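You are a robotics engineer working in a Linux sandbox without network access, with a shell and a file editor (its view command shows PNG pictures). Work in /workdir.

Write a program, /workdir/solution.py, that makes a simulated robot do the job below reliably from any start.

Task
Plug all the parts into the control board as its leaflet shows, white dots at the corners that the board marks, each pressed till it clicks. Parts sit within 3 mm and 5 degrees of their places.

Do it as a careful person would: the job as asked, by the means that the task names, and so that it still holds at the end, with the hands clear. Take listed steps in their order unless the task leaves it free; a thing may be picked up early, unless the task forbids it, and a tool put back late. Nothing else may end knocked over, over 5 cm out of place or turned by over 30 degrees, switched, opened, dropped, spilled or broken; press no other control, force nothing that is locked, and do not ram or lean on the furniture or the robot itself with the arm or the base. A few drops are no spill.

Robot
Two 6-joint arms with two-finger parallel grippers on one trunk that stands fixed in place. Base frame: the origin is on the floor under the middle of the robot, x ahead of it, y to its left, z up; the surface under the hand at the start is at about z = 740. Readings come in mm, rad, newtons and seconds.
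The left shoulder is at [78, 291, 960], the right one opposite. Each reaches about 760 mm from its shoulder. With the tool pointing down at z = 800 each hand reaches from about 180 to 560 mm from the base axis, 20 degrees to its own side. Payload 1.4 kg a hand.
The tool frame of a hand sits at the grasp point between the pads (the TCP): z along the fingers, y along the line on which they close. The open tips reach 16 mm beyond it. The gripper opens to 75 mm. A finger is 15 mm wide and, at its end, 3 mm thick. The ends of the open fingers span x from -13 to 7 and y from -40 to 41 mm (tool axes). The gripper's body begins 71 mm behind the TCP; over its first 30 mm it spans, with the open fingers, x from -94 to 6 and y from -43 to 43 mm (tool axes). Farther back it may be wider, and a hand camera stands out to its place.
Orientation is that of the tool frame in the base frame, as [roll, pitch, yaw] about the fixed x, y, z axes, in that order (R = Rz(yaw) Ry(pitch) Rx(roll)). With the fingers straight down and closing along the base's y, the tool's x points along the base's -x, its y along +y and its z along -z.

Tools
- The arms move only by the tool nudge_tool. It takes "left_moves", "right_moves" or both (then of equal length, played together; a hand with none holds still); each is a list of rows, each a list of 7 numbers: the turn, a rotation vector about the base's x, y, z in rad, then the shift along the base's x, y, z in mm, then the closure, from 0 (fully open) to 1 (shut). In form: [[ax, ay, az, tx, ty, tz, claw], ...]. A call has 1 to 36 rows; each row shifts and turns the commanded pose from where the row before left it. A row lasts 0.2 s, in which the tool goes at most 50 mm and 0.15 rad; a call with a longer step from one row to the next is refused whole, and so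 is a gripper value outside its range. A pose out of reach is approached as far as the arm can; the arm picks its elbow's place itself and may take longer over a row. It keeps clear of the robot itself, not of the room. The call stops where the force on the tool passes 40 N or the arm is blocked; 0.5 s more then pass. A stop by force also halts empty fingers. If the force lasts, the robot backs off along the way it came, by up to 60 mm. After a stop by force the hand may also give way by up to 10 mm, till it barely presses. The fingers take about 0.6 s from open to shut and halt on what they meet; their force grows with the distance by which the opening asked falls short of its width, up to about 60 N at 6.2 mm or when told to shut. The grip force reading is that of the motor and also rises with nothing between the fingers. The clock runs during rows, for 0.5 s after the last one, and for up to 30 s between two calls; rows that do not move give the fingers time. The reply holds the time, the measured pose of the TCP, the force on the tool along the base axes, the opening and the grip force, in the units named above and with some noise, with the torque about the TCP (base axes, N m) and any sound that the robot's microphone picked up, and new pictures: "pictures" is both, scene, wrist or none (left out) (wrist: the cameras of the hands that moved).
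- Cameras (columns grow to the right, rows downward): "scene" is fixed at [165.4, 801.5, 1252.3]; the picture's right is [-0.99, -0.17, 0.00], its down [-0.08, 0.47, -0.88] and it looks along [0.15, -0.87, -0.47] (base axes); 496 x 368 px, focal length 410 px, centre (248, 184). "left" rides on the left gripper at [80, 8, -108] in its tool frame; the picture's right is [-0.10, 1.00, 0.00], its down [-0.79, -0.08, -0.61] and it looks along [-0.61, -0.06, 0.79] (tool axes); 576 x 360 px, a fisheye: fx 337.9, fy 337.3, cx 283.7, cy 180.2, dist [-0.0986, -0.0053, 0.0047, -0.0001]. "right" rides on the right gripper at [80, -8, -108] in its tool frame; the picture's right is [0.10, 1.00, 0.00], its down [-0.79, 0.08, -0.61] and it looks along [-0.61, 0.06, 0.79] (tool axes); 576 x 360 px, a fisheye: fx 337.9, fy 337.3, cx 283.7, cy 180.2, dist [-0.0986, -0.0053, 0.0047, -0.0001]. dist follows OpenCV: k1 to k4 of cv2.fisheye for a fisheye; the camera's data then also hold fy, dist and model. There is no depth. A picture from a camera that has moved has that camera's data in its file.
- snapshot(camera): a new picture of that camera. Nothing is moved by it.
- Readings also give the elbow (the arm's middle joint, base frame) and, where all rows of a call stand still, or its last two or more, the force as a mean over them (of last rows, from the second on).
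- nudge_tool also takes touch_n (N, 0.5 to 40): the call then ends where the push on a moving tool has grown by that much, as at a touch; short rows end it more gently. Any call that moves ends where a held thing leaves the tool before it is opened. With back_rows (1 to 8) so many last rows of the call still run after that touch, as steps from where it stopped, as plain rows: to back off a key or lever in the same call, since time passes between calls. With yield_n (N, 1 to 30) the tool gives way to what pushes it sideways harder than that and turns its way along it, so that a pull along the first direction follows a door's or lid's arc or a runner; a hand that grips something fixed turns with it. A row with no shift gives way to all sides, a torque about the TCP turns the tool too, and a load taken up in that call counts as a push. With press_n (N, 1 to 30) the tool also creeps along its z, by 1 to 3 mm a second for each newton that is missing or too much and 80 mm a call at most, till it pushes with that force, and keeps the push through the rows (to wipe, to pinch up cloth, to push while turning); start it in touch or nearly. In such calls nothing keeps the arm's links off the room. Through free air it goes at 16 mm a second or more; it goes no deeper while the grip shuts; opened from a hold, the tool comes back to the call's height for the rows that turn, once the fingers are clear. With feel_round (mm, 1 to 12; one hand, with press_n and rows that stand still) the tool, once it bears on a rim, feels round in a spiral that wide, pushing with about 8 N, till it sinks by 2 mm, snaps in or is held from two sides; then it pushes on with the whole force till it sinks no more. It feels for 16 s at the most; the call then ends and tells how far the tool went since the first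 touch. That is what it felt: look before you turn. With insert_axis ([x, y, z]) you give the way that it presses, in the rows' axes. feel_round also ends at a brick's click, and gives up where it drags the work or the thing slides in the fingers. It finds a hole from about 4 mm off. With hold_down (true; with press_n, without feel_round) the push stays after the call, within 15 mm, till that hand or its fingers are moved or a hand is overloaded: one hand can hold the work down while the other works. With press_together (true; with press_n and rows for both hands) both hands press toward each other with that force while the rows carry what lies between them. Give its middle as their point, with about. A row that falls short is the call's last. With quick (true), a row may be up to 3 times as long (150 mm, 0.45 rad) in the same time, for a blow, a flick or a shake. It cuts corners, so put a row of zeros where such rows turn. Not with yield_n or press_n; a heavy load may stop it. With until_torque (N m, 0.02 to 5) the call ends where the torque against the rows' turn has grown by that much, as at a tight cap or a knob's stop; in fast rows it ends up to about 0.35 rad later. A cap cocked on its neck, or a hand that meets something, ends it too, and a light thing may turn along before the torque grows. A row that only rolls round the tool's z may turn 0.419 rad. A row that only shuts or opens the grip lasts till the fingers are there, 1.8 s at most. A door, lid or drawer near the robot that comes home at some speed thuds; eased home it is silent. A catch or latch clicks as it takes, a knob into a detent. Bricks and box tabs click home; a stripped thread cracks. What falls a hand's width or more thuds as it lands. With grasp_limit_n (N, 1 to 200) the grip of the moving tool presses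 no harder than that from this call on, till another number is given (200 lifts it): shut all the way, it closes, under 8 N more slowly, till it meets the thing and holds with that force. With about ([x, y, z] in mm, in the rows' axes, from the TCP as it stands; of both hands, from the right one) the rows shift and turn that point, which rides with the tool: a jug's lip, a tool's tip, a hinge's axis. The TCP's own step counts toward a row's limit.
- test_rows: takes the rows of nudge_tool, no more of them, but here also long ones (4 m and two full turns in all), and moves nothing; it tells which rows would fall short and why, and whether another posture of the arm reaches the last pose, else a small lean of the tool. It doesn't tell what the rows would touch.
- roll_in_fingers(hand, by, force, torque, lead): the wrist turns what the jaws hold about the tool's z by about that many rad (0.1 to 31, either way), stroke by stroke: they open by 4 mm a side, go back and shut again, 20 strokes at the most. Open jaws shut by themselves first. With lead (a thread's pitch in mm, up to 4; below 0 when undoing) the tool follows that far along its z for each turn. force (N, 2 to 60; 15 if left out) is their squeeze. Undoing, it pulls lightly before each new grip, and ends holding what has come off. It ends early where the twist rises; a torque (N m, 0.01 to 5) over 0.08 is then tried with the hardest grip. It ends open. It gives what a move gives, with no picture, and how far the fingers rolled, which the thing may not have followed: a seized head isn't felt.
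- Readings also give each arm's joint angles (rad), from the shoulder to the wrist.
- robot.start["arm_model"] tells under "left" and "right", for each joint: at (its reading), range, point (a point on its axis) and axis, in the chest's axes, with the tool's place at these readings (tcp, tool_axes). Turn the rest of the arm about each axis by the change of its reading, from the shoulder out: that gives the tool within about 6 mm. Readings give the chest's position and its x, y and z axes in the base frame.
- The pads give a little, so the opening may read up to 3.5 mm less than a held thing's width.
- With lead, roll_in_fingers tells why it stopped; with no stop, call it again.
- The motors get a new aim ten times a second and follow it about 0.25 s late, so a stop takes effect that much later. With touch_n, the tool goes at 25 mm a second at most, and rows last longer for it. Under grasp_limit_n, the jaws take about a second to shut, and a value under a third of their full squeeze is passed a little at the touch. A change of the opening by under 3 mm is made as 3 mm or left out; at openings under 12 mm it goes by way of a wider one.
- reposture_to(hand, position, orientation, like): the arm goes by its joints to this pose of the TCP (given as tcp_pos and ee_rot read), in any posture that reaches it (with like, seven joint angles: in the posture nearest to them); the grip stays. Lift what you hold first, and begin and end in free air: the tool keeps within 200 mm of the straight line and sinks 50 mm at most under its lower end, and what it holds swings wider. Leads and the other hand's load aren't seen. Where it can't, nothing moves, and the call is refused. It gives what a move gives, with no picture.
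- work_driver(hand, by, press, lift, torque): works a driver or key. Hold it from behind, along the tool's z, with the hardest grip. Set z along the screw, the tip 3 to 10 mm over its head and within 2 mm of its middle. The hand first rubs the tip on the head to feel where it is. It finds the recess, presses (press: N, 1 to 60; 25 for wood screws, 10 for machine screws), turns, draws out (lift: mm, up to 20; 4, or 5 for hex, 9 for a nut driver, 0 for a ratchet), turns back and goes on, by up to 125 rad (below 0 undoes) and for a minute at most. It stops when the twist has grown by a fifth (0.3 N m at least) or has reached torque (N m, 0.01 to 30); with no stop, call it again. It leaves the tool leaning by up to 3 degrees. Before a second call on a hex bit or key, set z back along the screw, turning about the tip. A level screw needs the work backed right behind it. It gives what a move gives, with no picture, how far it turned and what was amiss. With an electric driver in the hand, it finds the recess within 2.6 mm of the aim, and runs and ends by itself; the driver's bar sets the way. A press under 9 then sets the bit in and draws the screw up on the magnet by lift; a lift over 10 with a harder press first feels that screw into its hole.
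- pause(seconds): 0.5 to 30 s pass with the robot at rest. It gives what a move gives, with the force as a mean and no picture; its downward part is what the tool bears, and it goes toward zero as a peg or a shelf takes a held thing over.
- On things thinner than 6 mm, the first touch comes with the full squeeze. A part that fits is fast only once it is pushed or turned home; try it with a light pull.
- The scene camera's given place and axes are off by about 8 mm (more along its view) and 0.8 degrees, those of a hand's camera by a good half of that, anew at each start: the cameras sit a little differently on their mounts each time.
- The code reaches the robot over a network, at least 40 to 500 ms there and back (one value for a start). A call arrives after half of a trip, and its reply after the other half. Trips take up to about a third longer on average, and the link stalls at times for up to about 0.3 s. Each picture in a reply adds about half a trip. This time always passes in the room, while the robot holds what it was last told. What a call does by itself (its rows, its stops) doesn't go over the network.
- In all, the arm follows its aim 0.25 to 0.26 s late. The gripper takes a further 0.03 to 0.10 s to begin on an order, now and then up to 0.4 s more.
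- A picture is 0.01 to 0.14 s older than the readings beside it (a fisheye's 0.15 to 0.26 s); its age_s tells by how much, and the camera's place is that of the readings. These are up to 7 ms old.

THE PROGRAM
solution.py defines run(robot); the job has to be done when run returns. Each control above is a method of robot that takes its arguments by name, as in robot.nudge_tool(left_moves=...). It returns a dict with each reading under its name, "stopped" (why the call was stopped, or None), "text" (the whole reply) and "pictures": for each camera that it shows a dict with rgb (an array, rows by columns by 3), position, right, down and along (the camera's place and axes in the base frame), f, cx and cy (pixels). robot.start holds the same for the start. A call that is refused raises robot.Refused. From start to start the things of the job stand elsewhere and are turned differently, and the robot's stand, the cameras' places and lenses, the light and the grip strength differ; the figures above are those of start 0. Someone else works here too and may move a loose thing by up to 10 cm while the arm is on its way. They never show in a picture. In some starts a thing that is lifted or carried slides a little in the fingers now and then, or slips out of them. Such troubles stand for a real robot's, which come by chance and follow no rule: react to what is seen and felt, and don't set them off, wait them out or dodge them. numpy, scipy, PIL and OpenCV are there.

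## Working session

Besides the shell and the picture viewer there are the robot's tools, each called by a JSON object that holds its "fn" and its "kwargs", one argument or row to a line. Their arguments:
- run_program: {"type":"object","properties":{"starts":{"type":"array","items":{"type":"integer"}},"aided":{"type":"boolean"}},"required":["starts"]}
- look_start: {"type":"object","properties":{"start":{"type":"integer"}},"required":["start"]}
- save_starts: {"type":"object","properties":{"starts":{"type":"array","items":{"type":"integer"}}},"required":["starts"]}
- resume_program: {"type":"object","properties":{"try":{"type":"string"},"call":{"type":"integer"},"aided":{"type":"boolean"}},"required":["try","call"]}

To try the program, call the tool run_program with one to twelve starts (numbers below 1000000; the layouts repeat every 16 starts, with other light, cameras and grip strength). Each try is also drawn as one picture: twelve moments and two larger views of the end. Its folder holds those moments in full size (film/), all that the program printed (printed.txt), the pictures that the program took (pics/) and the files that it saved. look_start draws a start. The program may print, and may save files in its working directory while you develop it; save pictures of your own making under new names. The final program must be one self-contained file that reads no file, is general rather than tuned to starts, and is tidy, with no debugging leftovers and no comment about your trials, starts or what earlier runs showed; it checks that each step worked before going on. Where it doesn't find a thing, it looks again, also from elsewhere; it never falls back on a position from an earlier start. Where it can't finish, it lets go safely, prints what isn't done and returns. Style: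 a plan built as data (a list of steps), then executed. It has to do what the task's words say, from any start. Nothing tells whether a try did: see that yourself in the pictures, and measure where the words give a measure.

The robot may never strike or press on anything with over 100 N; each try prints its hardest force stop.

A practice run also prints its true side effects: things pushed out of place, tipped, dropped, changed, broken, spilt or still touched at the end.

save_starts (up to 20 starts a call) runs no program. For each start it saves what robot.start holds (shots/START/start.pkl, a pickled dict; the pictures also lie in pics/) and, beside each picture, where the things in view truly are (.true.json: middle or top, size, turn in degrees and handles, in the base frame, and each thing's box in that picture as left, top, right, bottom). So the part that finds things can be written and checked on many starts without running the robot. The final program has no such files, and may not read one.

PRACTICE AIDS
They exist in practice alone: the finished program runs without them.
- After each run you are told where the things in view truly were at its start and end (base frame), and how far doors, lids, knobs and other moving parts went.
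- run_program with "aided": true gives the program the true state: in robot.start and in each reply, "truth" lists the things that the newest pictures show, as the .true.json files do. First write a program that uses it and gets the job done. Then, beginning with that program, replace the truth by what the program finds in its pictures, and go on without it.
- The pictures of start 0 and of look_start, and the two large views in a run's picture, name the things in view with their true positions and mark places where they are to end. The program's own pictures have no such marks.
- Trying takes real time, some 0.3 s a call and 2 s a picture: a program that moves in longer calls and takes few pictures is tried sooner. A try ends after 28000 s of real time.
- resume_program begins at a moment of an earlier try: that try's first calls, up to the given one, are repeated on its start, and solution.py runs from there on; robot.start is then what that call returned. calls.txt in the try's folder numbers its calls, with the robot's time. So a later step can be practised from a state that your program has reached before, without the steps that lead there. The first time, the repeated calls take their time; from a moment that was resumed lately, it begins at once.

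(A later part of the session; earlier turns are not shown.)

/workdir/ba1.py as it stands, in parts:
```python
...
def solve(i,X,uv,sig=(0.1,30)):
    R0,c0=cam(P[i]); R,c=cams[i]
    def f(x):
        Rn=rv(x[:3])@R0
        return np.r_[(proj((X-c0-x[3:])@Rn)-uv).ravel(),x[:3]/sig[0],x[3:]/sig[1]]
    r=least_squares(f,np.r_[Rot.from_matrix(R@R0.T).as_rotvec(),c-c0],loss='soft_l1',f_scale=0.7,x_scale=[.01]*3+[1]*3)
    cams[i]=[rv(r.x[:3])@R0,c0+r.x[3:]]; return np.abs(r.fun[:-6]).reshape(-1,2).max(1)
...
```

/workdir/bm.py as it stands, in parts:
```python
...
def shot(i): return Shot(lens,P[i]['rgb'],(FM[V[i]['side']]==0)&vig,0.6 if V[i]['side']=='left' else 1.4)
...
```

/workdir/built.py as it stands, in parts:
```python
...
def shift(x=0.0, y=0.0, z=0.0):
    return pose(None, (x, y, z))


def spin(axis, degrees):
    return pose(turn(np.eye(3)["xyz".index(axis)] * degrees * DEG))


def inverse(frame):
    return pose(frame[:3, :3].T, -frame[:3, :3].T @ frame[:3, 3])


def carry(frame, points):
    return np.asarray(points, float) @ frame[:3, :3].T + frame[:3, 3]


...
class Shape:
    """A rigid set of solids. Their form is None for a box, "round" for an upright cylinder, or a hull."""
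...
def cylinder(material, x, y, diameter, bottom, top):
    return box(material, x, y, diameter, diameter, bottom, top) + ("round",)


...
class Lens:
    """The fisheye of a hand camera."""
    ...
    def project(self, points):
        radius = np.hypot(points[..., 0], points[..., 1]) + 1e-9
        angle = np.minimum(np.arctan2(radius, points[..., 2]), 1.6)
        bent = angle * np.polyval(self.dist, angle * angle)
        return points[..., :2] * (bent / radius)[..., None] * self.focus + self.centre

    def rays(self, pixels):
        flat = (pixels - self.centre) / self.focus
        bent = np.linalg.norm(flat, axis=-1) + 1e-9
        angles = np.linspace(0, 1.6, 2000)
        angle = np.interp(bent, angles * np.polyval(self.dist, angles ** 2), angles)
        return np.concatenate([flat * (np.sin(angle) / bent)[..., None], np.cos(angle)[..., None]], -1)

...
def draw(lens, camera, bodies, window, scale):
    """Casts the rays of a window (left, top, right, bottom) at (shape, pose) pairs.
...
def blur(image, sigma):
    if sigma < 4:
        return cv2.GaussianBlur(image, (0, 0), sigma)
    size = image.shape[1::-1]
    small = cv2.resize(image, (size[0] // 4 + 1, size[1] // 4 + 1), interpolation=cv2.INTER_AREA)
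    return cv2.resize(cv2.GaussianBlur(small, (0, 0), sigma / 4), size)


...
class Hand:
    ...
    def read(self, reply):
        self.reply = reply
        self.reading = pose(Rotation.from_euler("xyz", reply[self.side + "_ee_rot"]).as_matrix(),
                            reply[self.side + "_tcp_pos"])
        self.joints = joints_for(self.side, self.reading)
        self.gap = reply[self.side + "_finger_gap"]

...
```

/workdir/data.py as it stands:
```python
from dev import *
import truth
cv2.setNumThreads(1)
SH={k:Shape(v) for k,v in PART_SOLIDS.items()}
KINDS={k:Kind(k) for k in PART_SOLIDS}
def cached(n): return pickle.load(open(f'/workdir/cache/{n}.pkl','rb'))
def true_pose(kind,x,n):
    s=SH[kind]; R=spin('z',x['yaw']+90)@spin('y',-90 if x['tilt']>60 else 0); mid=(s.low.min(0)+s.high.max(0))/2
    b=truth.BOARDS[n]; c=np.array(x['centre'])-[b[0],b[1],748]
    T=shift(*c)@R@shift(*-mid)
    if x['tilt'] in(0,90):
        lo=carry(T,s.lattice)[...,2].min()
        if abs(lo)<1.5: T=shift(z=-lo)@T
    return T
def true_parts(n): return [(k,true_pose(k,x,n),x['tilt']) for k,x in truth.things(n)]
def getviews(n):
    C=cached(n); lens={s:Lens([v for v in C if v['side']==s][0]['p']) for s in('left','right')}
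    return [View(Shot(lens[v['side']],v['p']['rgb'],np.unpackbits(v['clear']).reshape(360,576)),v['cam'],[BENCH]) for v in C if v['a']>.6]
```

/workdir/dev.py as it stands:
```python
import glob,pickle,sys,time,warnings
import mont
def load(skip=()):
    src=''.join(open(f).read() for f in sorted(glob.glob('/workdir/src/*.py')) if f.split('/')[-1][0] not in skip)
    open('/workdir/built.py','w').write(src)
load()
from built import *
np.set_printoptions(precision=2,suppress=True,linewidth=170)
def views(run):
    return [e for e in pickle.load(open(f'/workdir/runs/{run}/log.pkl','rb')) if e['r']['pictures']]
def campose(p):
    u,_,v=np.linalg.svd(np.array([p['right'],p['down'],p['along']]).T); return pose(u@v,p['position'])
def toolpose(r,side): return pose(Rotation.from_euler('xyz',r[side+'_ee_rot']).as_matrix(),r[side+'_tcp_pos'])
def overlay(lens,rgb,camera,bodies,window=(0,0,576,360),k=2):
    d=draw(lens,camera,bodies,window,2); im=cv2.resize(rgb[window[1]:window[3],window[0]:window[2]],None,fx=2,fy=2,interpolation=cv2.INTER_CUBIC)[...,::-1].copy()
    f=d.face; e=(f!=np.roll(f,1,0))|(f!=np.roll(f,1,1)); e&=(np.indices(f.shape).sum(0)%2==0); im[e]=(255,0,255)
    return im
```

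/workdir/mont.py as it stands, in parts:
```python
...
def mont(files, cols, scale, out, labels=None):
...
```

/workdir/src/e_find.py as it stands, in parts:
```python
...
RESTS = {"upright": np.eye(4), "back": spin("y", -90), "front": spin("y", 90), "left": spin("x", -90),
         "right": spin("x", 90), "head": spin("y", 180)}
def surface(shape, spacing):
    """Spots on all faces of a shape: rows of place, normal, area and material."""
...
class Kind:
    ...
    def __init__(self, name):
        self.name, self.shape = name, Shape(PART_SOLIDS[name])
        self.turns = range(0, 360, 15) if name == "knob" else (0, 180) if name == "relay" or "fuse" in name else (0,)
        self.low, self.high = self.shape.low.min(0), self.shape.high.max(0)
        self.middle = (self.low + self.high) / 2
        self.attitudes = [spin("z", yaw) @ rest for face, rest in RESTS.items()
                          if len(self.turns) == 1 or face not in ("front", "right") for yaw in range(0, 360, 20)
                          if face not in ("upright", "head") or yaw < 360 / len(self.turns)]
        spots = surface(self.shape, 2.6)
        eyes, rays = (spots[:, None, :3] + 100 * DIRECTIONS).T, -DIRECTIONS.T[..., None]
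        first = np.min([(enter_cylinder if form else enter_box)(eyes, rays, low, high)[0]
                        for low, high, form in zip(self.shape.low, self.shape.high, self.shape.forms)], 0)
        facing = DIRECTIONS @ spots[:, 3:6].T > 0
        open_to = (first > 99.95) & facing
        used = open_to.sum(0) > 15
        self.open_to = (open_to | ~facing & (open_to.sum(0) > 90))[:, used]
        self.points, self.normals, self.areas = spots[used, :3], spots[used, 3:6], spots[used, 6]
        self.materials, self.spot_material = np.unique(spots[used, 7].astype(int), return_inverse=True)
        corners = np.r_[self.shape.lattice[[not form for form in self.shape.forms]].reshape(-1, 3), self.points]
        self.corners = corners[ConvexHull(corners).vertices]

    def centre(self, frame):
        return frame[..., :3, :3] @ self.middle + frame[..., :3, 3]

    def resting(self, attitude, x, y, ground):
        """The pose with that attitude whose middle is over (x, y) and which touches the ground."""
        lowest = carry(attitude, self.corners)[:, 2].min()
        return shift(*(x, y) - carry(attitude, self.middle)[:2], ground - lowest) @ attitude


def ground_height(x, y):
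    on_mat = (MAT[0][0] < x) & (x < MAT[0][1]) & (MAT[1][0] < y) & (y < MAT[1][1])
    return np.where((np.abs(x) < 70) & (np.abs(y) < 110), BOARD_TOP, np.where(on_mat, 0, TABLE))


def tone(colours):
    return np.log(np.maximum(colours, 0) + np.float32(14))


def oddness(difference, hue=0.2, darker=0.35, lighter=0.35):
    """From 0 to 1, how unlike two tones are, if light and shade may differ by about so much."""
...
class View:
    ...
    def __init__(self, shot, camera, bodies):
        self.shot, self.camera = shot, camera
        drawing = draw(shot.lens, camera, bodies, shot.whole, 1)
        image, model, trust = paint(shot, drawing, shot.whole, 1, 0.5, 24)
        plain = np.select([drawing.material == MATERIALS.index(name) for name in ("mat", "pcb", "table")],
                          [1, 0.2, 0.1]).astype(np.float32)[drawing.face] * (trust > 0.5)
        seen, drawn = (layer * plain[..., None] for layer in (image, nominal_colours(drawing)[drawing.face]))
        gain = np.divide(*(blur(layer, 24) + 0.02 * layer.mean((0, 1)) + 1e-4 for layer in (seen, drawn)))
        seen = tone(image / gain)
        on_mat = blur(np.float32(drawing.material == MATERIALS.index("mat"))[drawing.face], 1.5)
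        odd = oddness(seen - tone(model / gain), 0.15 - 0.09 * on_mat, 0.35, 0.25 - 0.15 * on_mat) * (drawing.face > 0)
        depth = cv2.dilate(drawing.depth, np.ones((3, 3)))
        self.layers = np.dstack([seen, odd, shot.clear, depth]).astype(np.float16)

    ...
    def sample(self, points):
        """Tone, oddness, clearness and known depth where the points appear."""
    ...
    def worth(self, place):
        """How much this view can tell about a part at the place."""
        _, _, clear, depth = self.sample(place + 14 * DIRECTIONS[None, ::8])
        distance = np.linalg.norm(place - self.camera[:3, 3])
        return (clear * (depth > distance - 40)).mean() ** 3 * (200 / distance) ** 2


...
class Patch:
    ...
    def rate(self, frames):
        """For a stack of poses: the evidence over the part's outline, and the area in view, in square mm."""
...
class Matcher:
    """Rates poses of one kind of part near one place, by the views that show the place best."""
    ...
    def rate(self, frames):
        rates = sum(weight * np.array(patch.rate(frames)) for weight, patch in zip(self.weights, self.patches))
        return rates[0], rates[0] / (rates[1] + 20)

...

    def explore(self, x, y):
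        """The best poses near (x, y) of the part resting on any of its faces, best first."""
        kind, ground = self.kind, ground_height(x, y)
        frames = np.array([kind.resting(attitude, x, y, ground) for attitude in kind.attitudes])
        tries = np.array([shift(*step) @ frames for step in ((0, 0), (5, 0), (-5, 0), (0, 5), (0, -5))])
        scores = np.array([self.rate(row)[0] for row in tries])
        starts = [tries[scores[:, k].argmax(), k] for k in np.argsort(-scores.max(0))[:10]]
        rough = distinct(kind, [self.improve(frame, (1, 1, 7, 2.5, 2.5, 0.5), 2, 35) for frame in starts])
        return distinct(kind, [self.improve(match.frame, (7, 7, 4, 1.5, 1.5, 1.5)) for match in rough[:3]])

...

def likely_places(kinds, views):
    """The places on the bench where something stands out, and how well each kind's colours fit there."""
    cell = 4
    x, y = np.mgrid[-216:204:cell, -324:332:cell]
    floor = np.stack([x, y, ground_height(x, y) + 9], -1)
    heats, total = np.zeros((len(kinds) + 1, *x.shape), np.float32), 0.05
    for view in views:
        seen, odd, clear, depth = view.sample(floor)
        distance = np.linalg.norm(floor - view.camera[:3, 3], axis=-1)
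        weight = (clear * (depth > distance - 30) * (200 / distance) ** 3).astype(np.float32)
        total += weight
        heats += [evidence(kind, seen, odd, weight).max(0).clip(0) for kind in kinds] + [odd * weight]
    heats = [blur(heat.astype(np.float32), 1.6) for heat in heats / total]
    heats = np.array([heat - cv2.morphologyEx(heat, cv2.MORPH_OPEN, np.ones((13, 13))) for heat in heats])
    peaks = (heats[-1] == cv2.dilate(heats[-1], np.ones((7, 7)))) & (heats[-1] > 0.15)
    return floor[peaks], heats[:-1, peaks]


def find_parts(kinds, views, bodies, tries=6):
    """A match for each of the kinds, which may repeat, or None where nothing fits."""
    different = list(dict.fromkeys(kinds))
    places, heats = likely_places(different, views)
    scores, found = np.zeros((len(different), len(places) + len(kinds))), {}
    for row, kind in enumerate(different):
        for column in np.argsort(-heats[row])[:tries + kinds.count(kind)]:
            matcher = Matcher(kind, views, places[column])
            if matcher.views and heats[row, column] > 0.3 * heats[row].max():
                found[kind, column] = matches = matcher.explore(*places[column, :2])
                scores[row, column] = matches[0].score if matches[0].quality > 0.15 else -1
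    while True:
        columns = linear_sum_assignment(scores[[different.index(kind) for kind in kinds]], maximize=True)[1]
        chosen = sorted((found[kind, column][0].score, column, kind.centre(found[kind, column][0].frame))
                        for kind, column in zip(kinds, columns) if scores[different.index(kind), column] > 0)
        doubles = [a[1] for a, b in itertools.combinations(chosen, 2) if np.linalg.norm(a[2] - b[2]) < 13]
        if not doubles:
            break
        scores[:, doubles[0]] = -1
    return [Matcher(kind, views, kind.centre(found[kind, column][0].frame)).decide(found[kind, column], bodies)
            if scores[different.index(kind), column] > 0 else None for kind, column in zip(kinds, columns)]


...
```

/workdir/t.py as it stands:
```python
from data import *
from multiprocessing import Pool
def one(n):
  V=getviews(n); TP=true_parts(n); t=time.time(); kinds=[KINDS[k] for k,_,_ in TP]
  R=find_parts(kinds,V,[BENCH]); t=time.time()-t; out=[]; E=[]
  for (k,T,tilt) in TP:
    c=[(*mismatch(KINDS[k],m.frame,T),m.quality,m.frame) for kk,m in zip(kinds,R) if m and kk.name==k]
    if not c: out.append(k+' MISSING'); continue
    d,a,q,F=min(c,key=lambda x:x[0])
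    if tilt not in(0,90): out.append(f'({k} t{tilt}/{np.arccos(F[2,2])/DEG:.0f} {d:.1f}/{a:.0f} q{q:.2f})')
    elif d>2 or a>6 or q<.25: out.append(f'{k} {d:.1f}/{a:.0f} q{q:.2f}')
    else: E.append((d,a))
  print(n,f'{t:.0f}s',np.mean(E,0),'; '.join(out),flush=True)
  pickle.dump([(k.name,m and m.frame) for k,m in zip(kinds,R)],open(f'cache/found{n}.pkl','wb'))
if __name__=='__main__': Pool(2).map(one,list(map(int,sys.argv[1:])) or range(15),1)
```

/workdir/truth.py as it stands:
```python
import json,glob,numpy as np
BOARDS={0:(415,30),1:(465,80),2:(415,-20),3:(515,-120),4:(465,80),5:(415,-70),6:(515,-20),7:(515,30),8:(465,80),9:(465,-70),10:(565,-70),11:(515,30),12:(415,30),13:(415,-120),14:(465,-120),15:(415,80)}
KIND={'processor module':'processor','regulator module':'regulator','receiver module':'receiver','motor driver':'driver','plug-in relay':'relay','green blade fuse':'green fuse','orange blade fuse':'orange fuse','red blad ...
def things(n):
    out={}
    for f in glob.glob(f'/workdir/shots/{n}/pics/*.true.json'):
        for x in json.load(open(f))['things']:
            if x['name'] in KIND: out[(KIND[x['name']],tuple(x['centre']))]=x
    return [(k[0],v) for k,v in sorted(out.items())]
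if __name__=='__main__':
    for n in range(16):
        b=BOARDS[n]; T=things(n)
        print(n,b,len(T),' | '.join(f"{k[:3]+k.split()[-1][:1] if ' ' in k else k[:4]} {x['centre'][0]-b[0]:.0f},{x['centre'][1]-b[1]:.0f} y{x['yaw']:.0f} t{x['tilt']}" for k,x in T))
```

View /workdir/v/a.png

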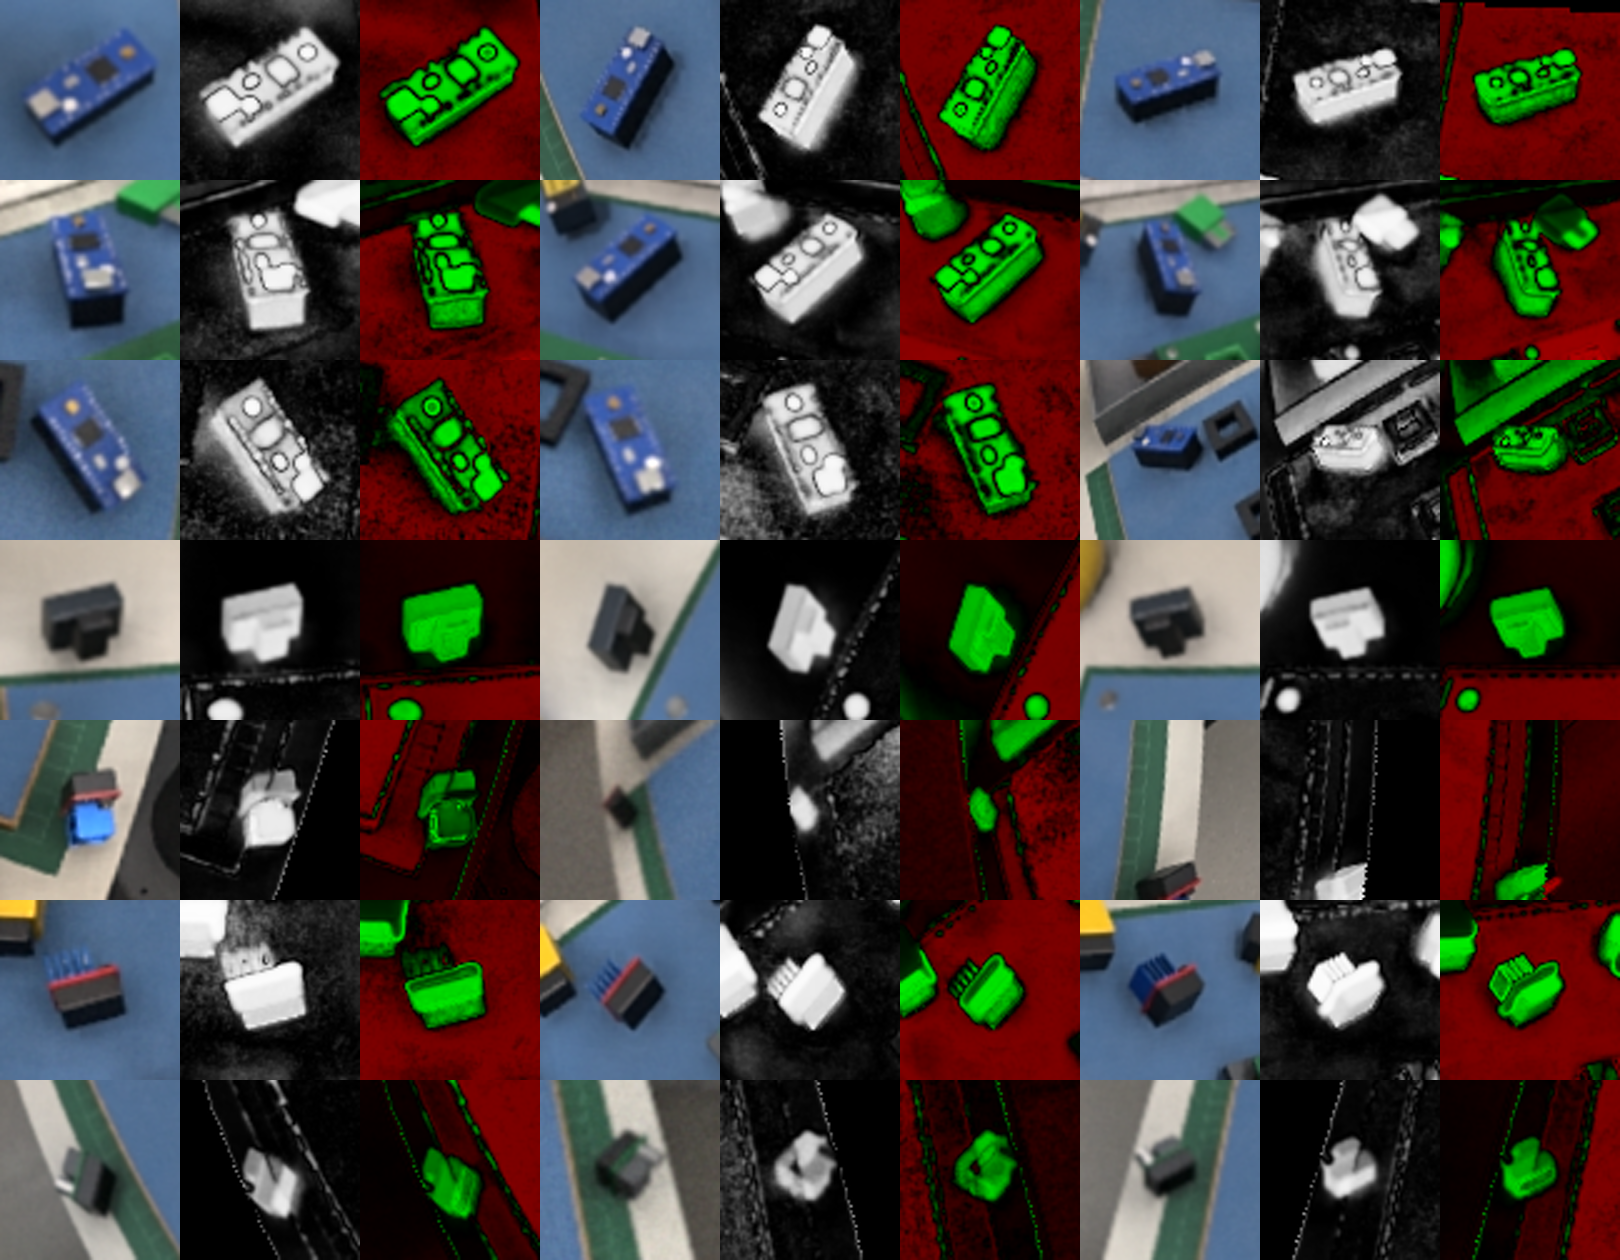

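```bash
cd /workdir; python3 - <<'E'
s=open('src/e_find.py').read()
s=s.replace(" * (drawing.face > 0)\n        depth"," \n        odd[drawing.face == 0] = 0.55\n        depth").replace("on_mat) \n","on_mat)\n")
a=s.index("        self.attitudes = ["); b=s.index("        spots = surface(self.shape")
s=s[:a]+s[b:]
s=s.replace('''        self.corners = corners[ConvexHull(corners).vertices]
''','''        self.corners = corners[ConvexHull(corners).vertices]
        self.rests = np.array([self.resting(spin("z", yaw) @ rest, 0, 0, 0) for face, rest in RESTS.items()
                               if len(self.turns) == 1 or face not in ("front", "right") for yaw in range(0, 360, 20)
                               if face not in ("upright", "head") or yaw < 360 / len(self.turns)])
''')
a=s.index("    def explore"); b=s.index("        rough = distinct")
s=s[:a]+'''    def glance(self, x, y):
        """The best score near (x, y) of the part resting on any of its faces, and the poses that come close."""
        tries = np.array([shift(x + dx, y + dy, ground_height(x, y)) @ self.kind.rests
                          for dx, dy in ((0, 0), (6, 0), (-6, 0), (0, 6), (0, -6))])
        scores = np.array([self.rate(row)[0] for row in tries])
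        return scores.max(), [tries[scores[:, k].argmax(), k] for k in np.argsort(-scores.max(0))[:10]]

    def explore(self, starts):
        kind = self.kind
'''+s[b:]
a=s.index("def likely_places"); b=s.index("    while True:")
s=s[:a]+'''def likely_places(views):
    """The places on the bench where something of a part's size stands out."""
    x, y = np.mgrid[-216:204:4, -324:332:4]
    floor = np.stack([x, y, ground_height(x, y) + 9], -1)
    heat, total = 0, 0.05
    for view in views:
        _, odd, clear, depth = view.sample(floor)
        distance = np.linalg.norm(floor - view.camera[:3, 3], axis=-1)
        weight = clear * (depth > distance - 30) * (200 / distance) ** 3
        heat, total = heat + odd * weight, total + weight
    heat = blur(np.float32(heat / total), 1.7)
    heat -= cv2.morphologyEx(heat, cv2.MORPH_OPEN, np.ones((13, 13)))
    return floor[(heat == cv2.dilate(heat, np.ones((7, 7)))) & (heat > 0.15)]


def find_parts(kinds, views, bodies):
    """A match for each of the kinds, which may repeat, or None where nothing fits."""
    different = list(dict.fromkeys(kinds))
    places = [place for place in likely_places(views) if max(view.worth(place) for view in views) > 0.05]
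    glances = [[Matcher(kind, views, place, 2).glance(*place[:2]) for place in places] for kind in different]
    rough = np.array([[glance[0] for glance in row] for row in glances])
    scores, found = np.zeros((len(different), len(places) + len(kinds))), {}
    for (row, kind), (column, place) in itertools.product(enumerate(different), enumerate(places)):
        if (rough[row] > rough[row, column]).sum() < 3 or (rough[:, column] > rough[row, column]).sum() < 2:
            found[kind, column] = matches = Matcher(kind, views, place).explore(glances[row][column][1])
            scores[row, column] = matches[0].score if matches[0].quality > 0.15 else -1
'''+s[b:]
open('src/e_find.py','w').write(s)
E
export OMP_NUM_THREADS=1 OPENBLAS_NUM_THREADS=1; time python3 t.py
```

```text
1 25s [0.64 1.98] driver 138.1/134 q0.29; receiver 597.3/109 q0.18
0 26s [0.75 1.39] (driver t97/89 353.3/169 q0.46); green terminal 0.4/6 q0.56; (knob t29/27 0.5/27 q0.30)
2 24s [0.72 1.92] (processor t86/83 0.7/179 q0.48); relay 1.5/28 q0.40
3 26s [0.84 1.81] (driver t115/112 355.2/158 q0.25); receiver 321.0/154 q0.46; relay 375.1/133 q0.57
5 28s [0.72 1.95] knob 4.2/6 q0.52
4 36s [0.7  1.53] driver 0.8/2 q0.20; (relay t112/88 107.9/52 q0.64)
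6 26s [0.87 1.95] (driver t96/96 1.2/21 q0.28); knob 0.7/8 q0.59; (orange fuse t88/90 1.0/14 q0.42); (orange terminal t111/97 3.9/173 q0.42); (regulator t35/108 37.0/127 q0.09)
7 29s [0.82 1.72] processor 673.1/85 q0.23; regulator 548.1/148 q0.25
9 22s [0.68 1.54] (driver t100/89 209.4/5 q0.48); grey terminal 533.6/89 q0.31; processor 572.6/91 q0.20; red fuse 0.6/21 q0.41
8 32s [0.82 2.22] processor 500.4/75 q0.24
10 24s [0.59 1.68] green fuse 0.7/20 q0.35; (processor t21/21 0.8/21 q0.35)
11 33s [0.74 1.88] driver 5.5/130 q0.18; (knob t28/26 1.7/26 q0.29); (orange terminal t112/90 3.8/170 q0.41); (regulator t82/82 1.5/115 q0.30)
12 25s [0.76 1.4 ] knob 0.6/7 q0.39; relay 0.3/26 q0.43
13 21s [0.77 1.94] knob 1.6/7 q0.56; (orange fuse t103/104 0.4/14 q0.37)
14 27s [0.76 2.15] green terminal 1.3/6 q0.32; processor 3.2/2 q0.38; (regulator t82/80 1.8/10 q0.21)
real	3m47.563s
user	7m3.939s
sys	0m4.444s
```

```bash
cd /workdir; cat > t3.py <<'E'
from data import *
def ortho(v,z,xr,yr,k=2):
    x,y=np.meshgrid(np.arange(xr[1],xr[0],-1/k),np.arange(yr[1],yr[0],-1/k),indexing='ij'); P=np.stack([x,y,0*x+z],-1)
    px=Lens(v['p']).project(carry(inverse(v['cam']),P)).astype(np.float32)
    im=cv2.remap(v['p']['rgb'][...,::-1].copy(),px,None,cv2.INTER_CUBIC)
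    for t in range(-600,600,50):
        cv2.putText(im,str(t),(2,int((xr[1]-t)*k)),0,.4,(0,255,255)); cv2.putText(im,str(t),(int((yr[1]-t)*k),12),0,.4,(0,255,255))
        for u in range(-600,600,50): cv2.circle(im,(int((yr[1]-u)*k),int((xr[1]-t)*k)),1,(255,0,255),-1)
    return im
if __name__=='__main__':
  ims=[]
  for n,i in((10,5),(10,3),(1,5),(1,3)): ims.append(ortho(cached(n)[i],10,(-230,230),(270,570),1.4))
  for n,i in((10,12),(10,10),(1,12),(1,10)): ims.append(ortho(cached(n)[i],5,(-230,230),(-570,-270),1.4))
  mont.mont(ims,4,1,'v/a.png')
E
python3 t3.py; python3 - <<'E'
import json,glob,truth
for n in range(16):
    b=truth.BOARDS[n]; o={}
    for f in glob.glob(f'/workdir/shots/{n}/pics/*.true.json'):
        for x in json.load(open(f))['things']:
            if x['name'] not in truth.KIND: o[x['name']]=(x['centre'][0]-b[0],x['centre'][1]-b[1],x['size'],x['yaw'],x['foot_top_z'])
    if n in(0,3,7,10): print(n,o)
    else: print(n,[(k[:9],v[:2],v[3]) for k,v in o.items()])
E
```

```text
0 {'folded club t-shirt': (-35.0, -448.0, [215.0, 244.0, 21.0], -89.0, [761.0, 781.0])}
1 [('control b', (0.0, 0.0), -90.0)]
2 [('control b', (0.0, 0.0), -90.0)]
3 {'dusting brush': (-125.0, 485.0, [28.0, 28.0, 78.0], -90.0, [744.0, 822.0])}
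4 [('flux jar', (-120.0, 385.0), -90.0)]
5 [('dusting b', (-125.0, 485.0), -90.0)]
6 [('control b', (0.0, 0.0), -90.0)]
7 {'folded club t-shirt': (-35.0, -448.0, [215.0, 244.0, 21.0], -89.0, [761.0, 781.0])}
8 [('flux jar', (-120.0, 385.0), -90.0)]
9 [('control b', (0.0, 0.0), -90.0)]
10 {'dusting brush': (-125.0, 485.0, [28.0, 28.0, 78.0], -90.0, [744.0, 822.0])}
11 [('folded cl', (-35.0, -448.0), -89.0)]
12 [('folded cl', (-35.0, -448.0), -89.0)]
13 [('dusting b', (-125.0, 485.0), -90.0)]
14 [('flux jar', (-120.0, 385.0), -90.0)]
15 [('control b', (0.0, 0.0), -90.0)]
```

View /workdir/v/a.png

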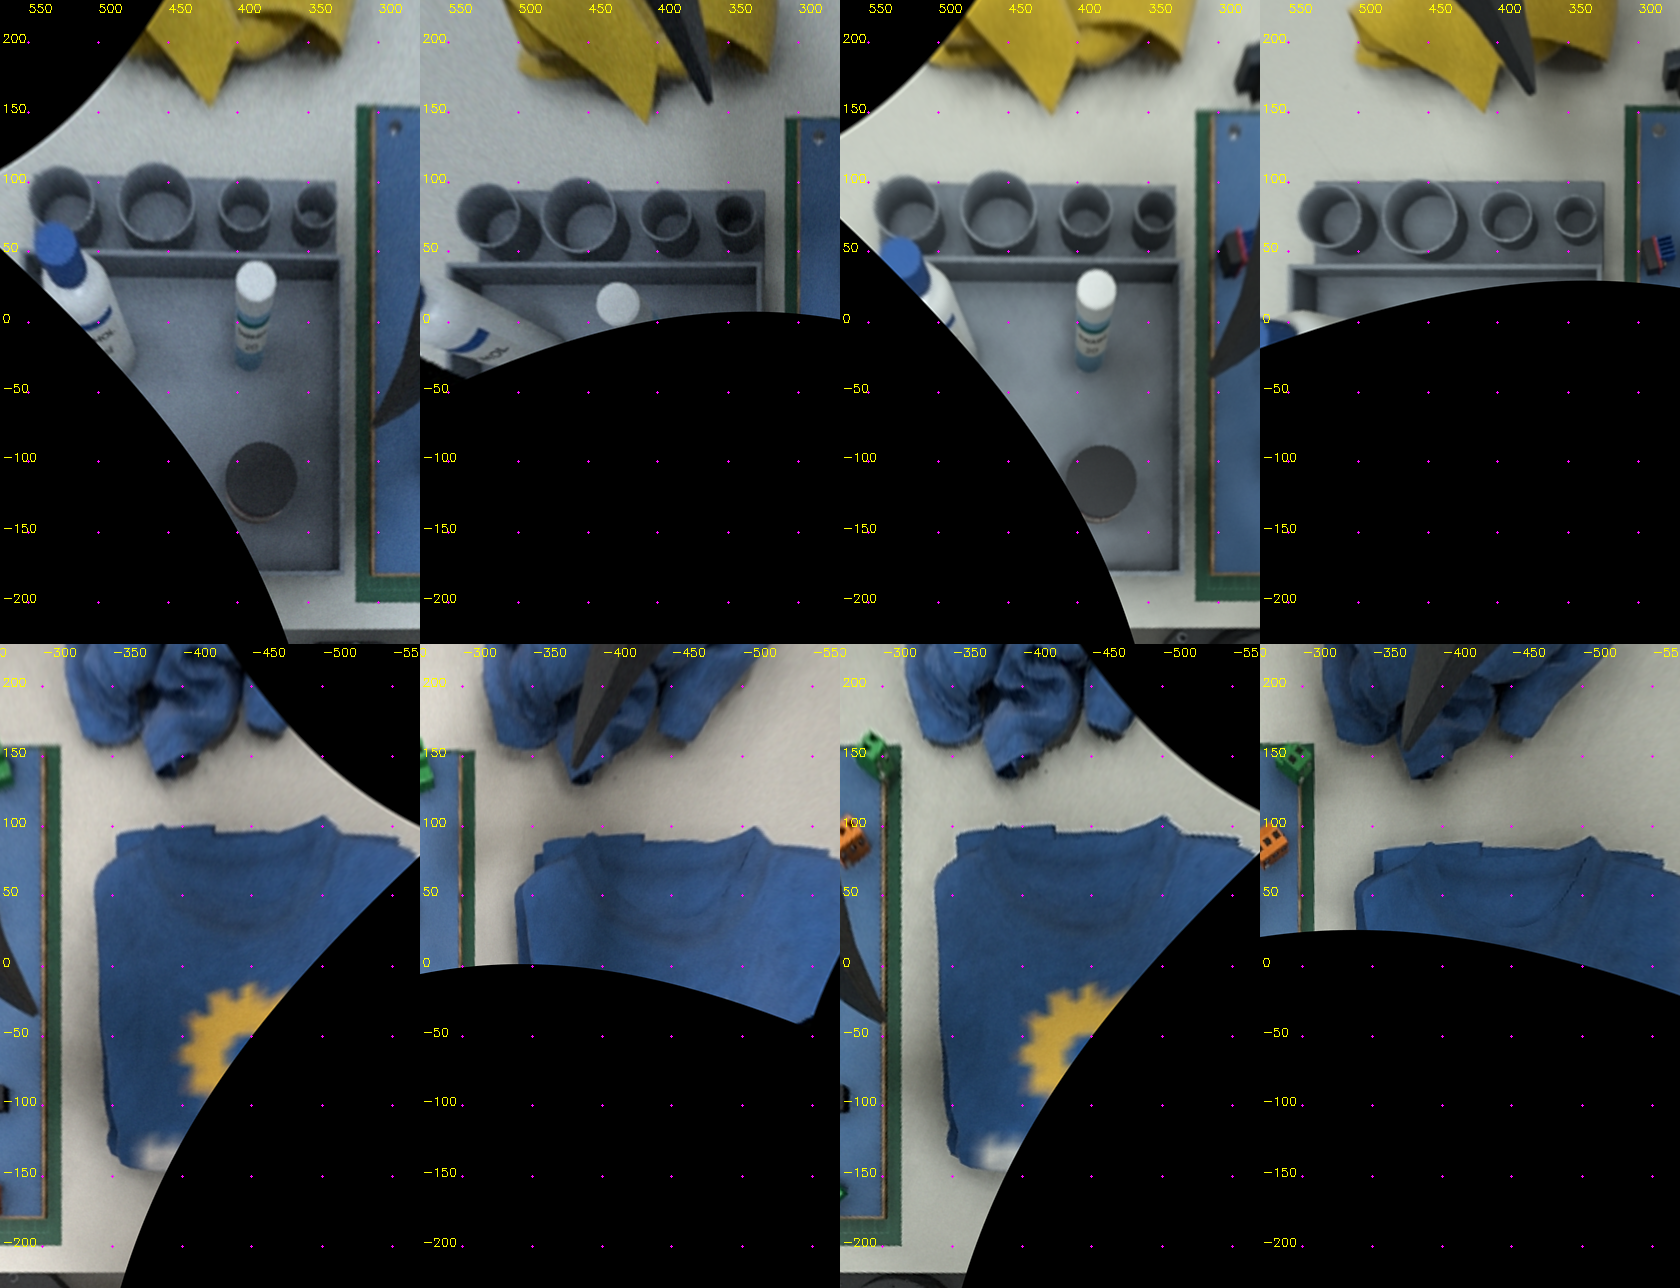

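```bash
cd /workdir; cat > t3.py <<'E'
from data import *
C=cached(10); ims=[]
CL=[box('red',-40,443,286,234,-8,24),cylinder('red',-120,385,52,0,39),cylinder('red',-20,390,28,0,65),cylinder('red',-20,490,48,0,125),cylinder('red',-125,485,28,0,74),('red',(-160,95),(-560,-336),(-8,35))]
Q=np.array([(195,272,-8),(178,-148,-8),(330,-155,257),(347,265,257.)])
for i in(0,1,2,7,8,9,10,3,11):
    v=C[i]; lens=Lens(v['p']); im=v['p']['rgb'][::-1,::-1,::-1].copy()
    for a,b in zip(Q,np.roll(Q,1,0)):
        for p in lens.project(carry(inverse(v['cam']),np.linspace(a,b,30))): cv2.circle(im,(575-int(p[0]),359-int(p[1])),1,(255,0,255),-1)
    d=draw(lens,v['cam'],[(Shape(CL),np.eye(4))],(0,0,576,360),1); f=d.face[::-1,::-1]; im[(f!=np.roll(f,1,0))|(f!=np.roll(f,1,1))]=(0,0,255)
    ims.append(im)
mont.mont(ims,3,1,'v/a.png')
E
python3 t3.py; grep -h -i -A12 leaflet shots/*/pics/*.true.json | head -5; grep -i -h "leaflet" runs/00[4-8]*/*.txt | head -3
```

```text
(no output)
```

View /workdir/v/a.png

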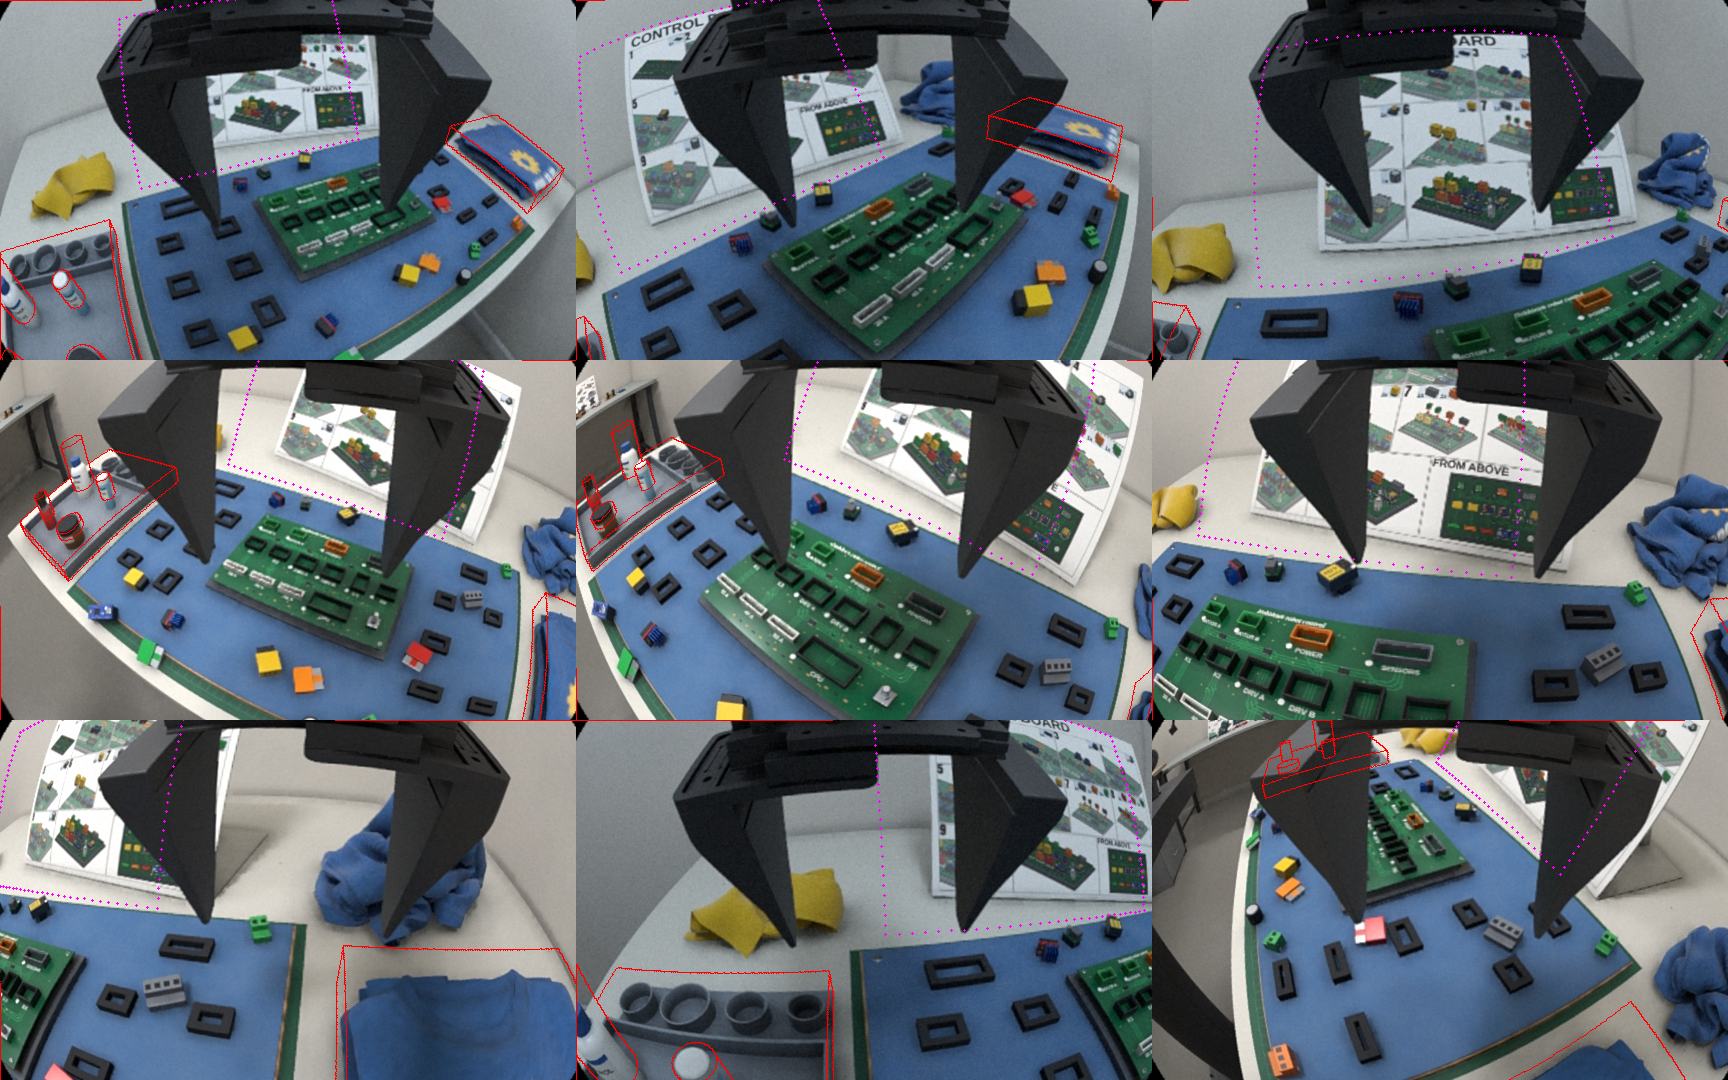

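```bash
cd /workdir; cat > t4.py <<'E'
from data import *
def ortho(v,z,xr,yr,k=2):
    x,y=np.meshgrid(np.arange(xr[1],xr[0],-1/k),np.arange(yr[1],yr[0],-1/k),indexing='ij'); P=np.stack([x,y,0*x+z],-1)
    px=Lens(v['p']).project(carry(inverse(v['cam']),P)).astype(np.float32)
    im=cv2.remap(v['p']['rgb'][...,::-1].copy(),px,None,cv2.INTER_CUBIC)
    for t in range(-600,600,50):
        cv2.putText(im,str(t),(2,int((xr[1]-t)*k)),0,.4,(0,0,255)); cv2.putText(im,str(t),(int((yr[1]-t)*k),12),0,.3,(0,0,255))
        for u in range(-600,600,50): cv2.circle(im,(int((yr[1]-u)*k),int((xr[1]-t)*k)),1,(255,0,255),-1)
    return im
if __name__=='__main__':
  mont.mont([ortho(cached(n)[2],-8,(140,300),(-280,320),.9) for n in range(15)],3,1,'v/a.png')
  C=cached(10)
  def tri(obs):
    A=np.zeros((3,3)); b=np.zeros(3)
    for i,u,w in obs:
        v=C[i]; r=v['cam'][:3,:3]@Lens(v['p']).rays(np.array([575-u,359-w],float)); M=np.eye(3)-np.outer(r,r); A+=M; b+=M@v['cam'][:3,3]
    return np.linalg.solve(A,b)
  print(tri([(1,74,226),(2,168,251),(7,275,90),(8,265,88),(3,357,178)]),tri([(1,327,145),(2,484,222),(7,472,187),(8,501,226)]))
  v=C[1]; r=v['cam'][:3,:3]@Lens(v['p']).rays(np.array([575-50,359-38.])); print([v['cam'][:3,3]+r*t for t in(400,450,500,550)])
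E
python3 t4.py
```

```text
[266.07 205.35  -3.  ] [ 189.89 -210.07   -8.87]
[array([242.09, 179.65, 242.23]), array([291.87, 178.61, 246.82]), array([341.65, 177.58, 251.4 ]), array([391.43, 176.54, 255.99])]
```

View /workdir/v/a.png

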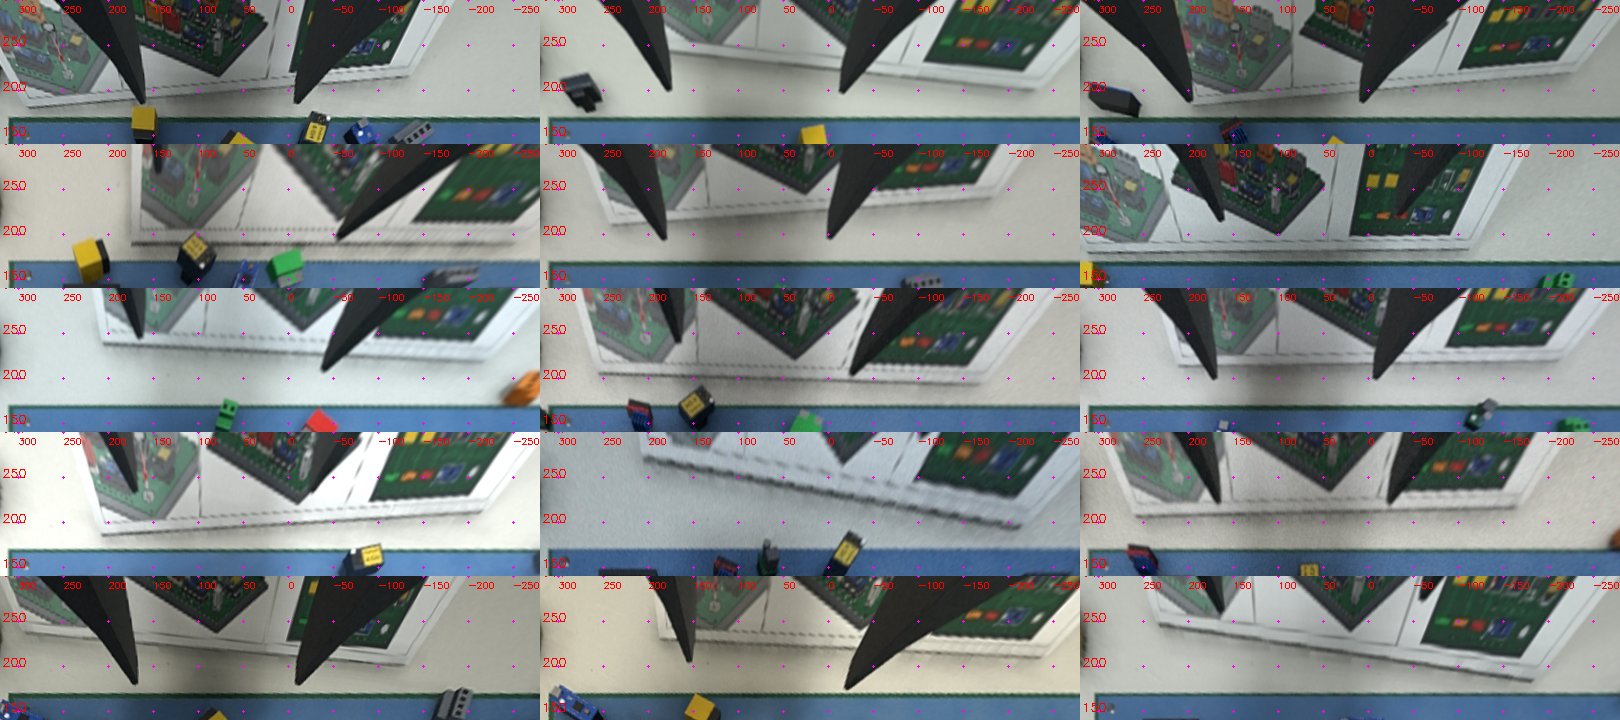

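```bash
cd /workdir; python3 - <<'E'
s=open('src/e_find.py').read()
s=s.replace('''        odd[drawing.face == 0] = 0.55
''','''        small = cv2.resize((image / gain).clip(0, 255).astype(np.uint8), None, fx=0.25, fy=0.25)
        clutter = oddness(seen - tone(cv2.resize(cv2.medianBlur(small, 21), shot.lens.size).astype(np.float32)), 0.15)
        odd = np.select([drawing.face == 0, (drawing.material == MATERIALS.index("table"))[drawing.face]],
                        [np.maximum(clutter, 0.35), np.minimum(odd, clutter + 0.15)], odd)
''')
s=s.replace('''        weight = clear * (depth > distance - 30) * (200 / distance) ** 3
''','''        weight = clear * (depth > distance - 30) * np.where(depth < 2000, 1, 0.3) * (200 / distance) ** 3
''')
s=s.replace('''    return floor[(heat == cv2.dilate(heat, np.ones((7, 7)))) & (heat > 0.15)]''','''    clutter = (x > 190) | (x < -208) | (y < -312) | (y > np.where(x < 105, 316, 326)) | (x > 172) & (np.abs(y) < 180)
    heat[clutter] = 0
    return floor[(heat == cv2.dilate(heat, np.ones((7, 7)))) & (heat > 0.13)]''')
open('src/e_find.py','w').write(s)
E
sed -i "s/else: E.append((d,a))/else: E.append((d,a))\n    if d>10: out.append(str(KINDS[k].centre(F).round()))/" t.py
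export OMP_NUM_THREADS=1 OPENBLAS_NUM_THREADS=1; time python3 t.py
```

```text
0 24s [0.75 1.39] (driver t97/97 1.6/115 q0.20); green terminal 0.4/6 q0.56; (knob t29/27 0.5/27 q0.27)
1 24s [0.64 1.98] driver 346.2/70 q0.43; [-121.  -17.    9.]; receiver 1.4/111 q0.44
2 25s [0.72 1.92] (processor t86/84 0.7/179 q0.48); relay 1.5/28 q0.40
3 25s [0.84 1.8 ] (driver t115/90 461.4/137 q0.44); [  78. -143.    9.]
5 25s [0.72 1.95] knob 4.2/6 q0.52
4 26s [0.7  1.53] driver 0.8/2 q0.20; (relay t112/113 0.9/24 q0.40)
7 25s [0.82 1.72] processor MISSING; regulator 1.5/3 q0.24
6 29s [0.87 1.95] (driver t96/99 1.1/26 q0.29); knob 0.7/8 q0.59; (orange fuse t88/90 1.0/14 q0.42); (orange terminal t111/97 3.9/173 q0.42); regulator MISSING
8 27s [0.82 2.22] processor MISSING
9 27s [0.69 1.77] (driver t100/89 209.4/5 q0.48); [  3. 170.   8.]; red fuse 0.6/21 q0.40
10 27s [0.59 1.68] green fuse 0.7/20 q0.35; (processor t21/21 0.8/21 q0.34)
11 30s [0.74 1.88] driver 5.5/130 q0.18; (knob t28/26 1.7/26 q0.29); (orange terminal t112/90 3.8/170 q0.41); (regulator t82/82 1.5/115 q0.19)
12 22s [0.76 1.4 ] knob 0.6/7 q0.39; relay 0.3/26 q0.43
13 26s [0.77 1.93] knob 1.6/7 q0.56; (orange fuse t103/104 0.4/14 q0.37)
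14 26s [0.76 2.14] green terminal 1.3/6 q0.32; processor 3.2/2 q0.38; (regulator t82/80 1.7/10 q0.20)
real	3m39.455s
user	6m53.613s
sys	0m4.030s
```

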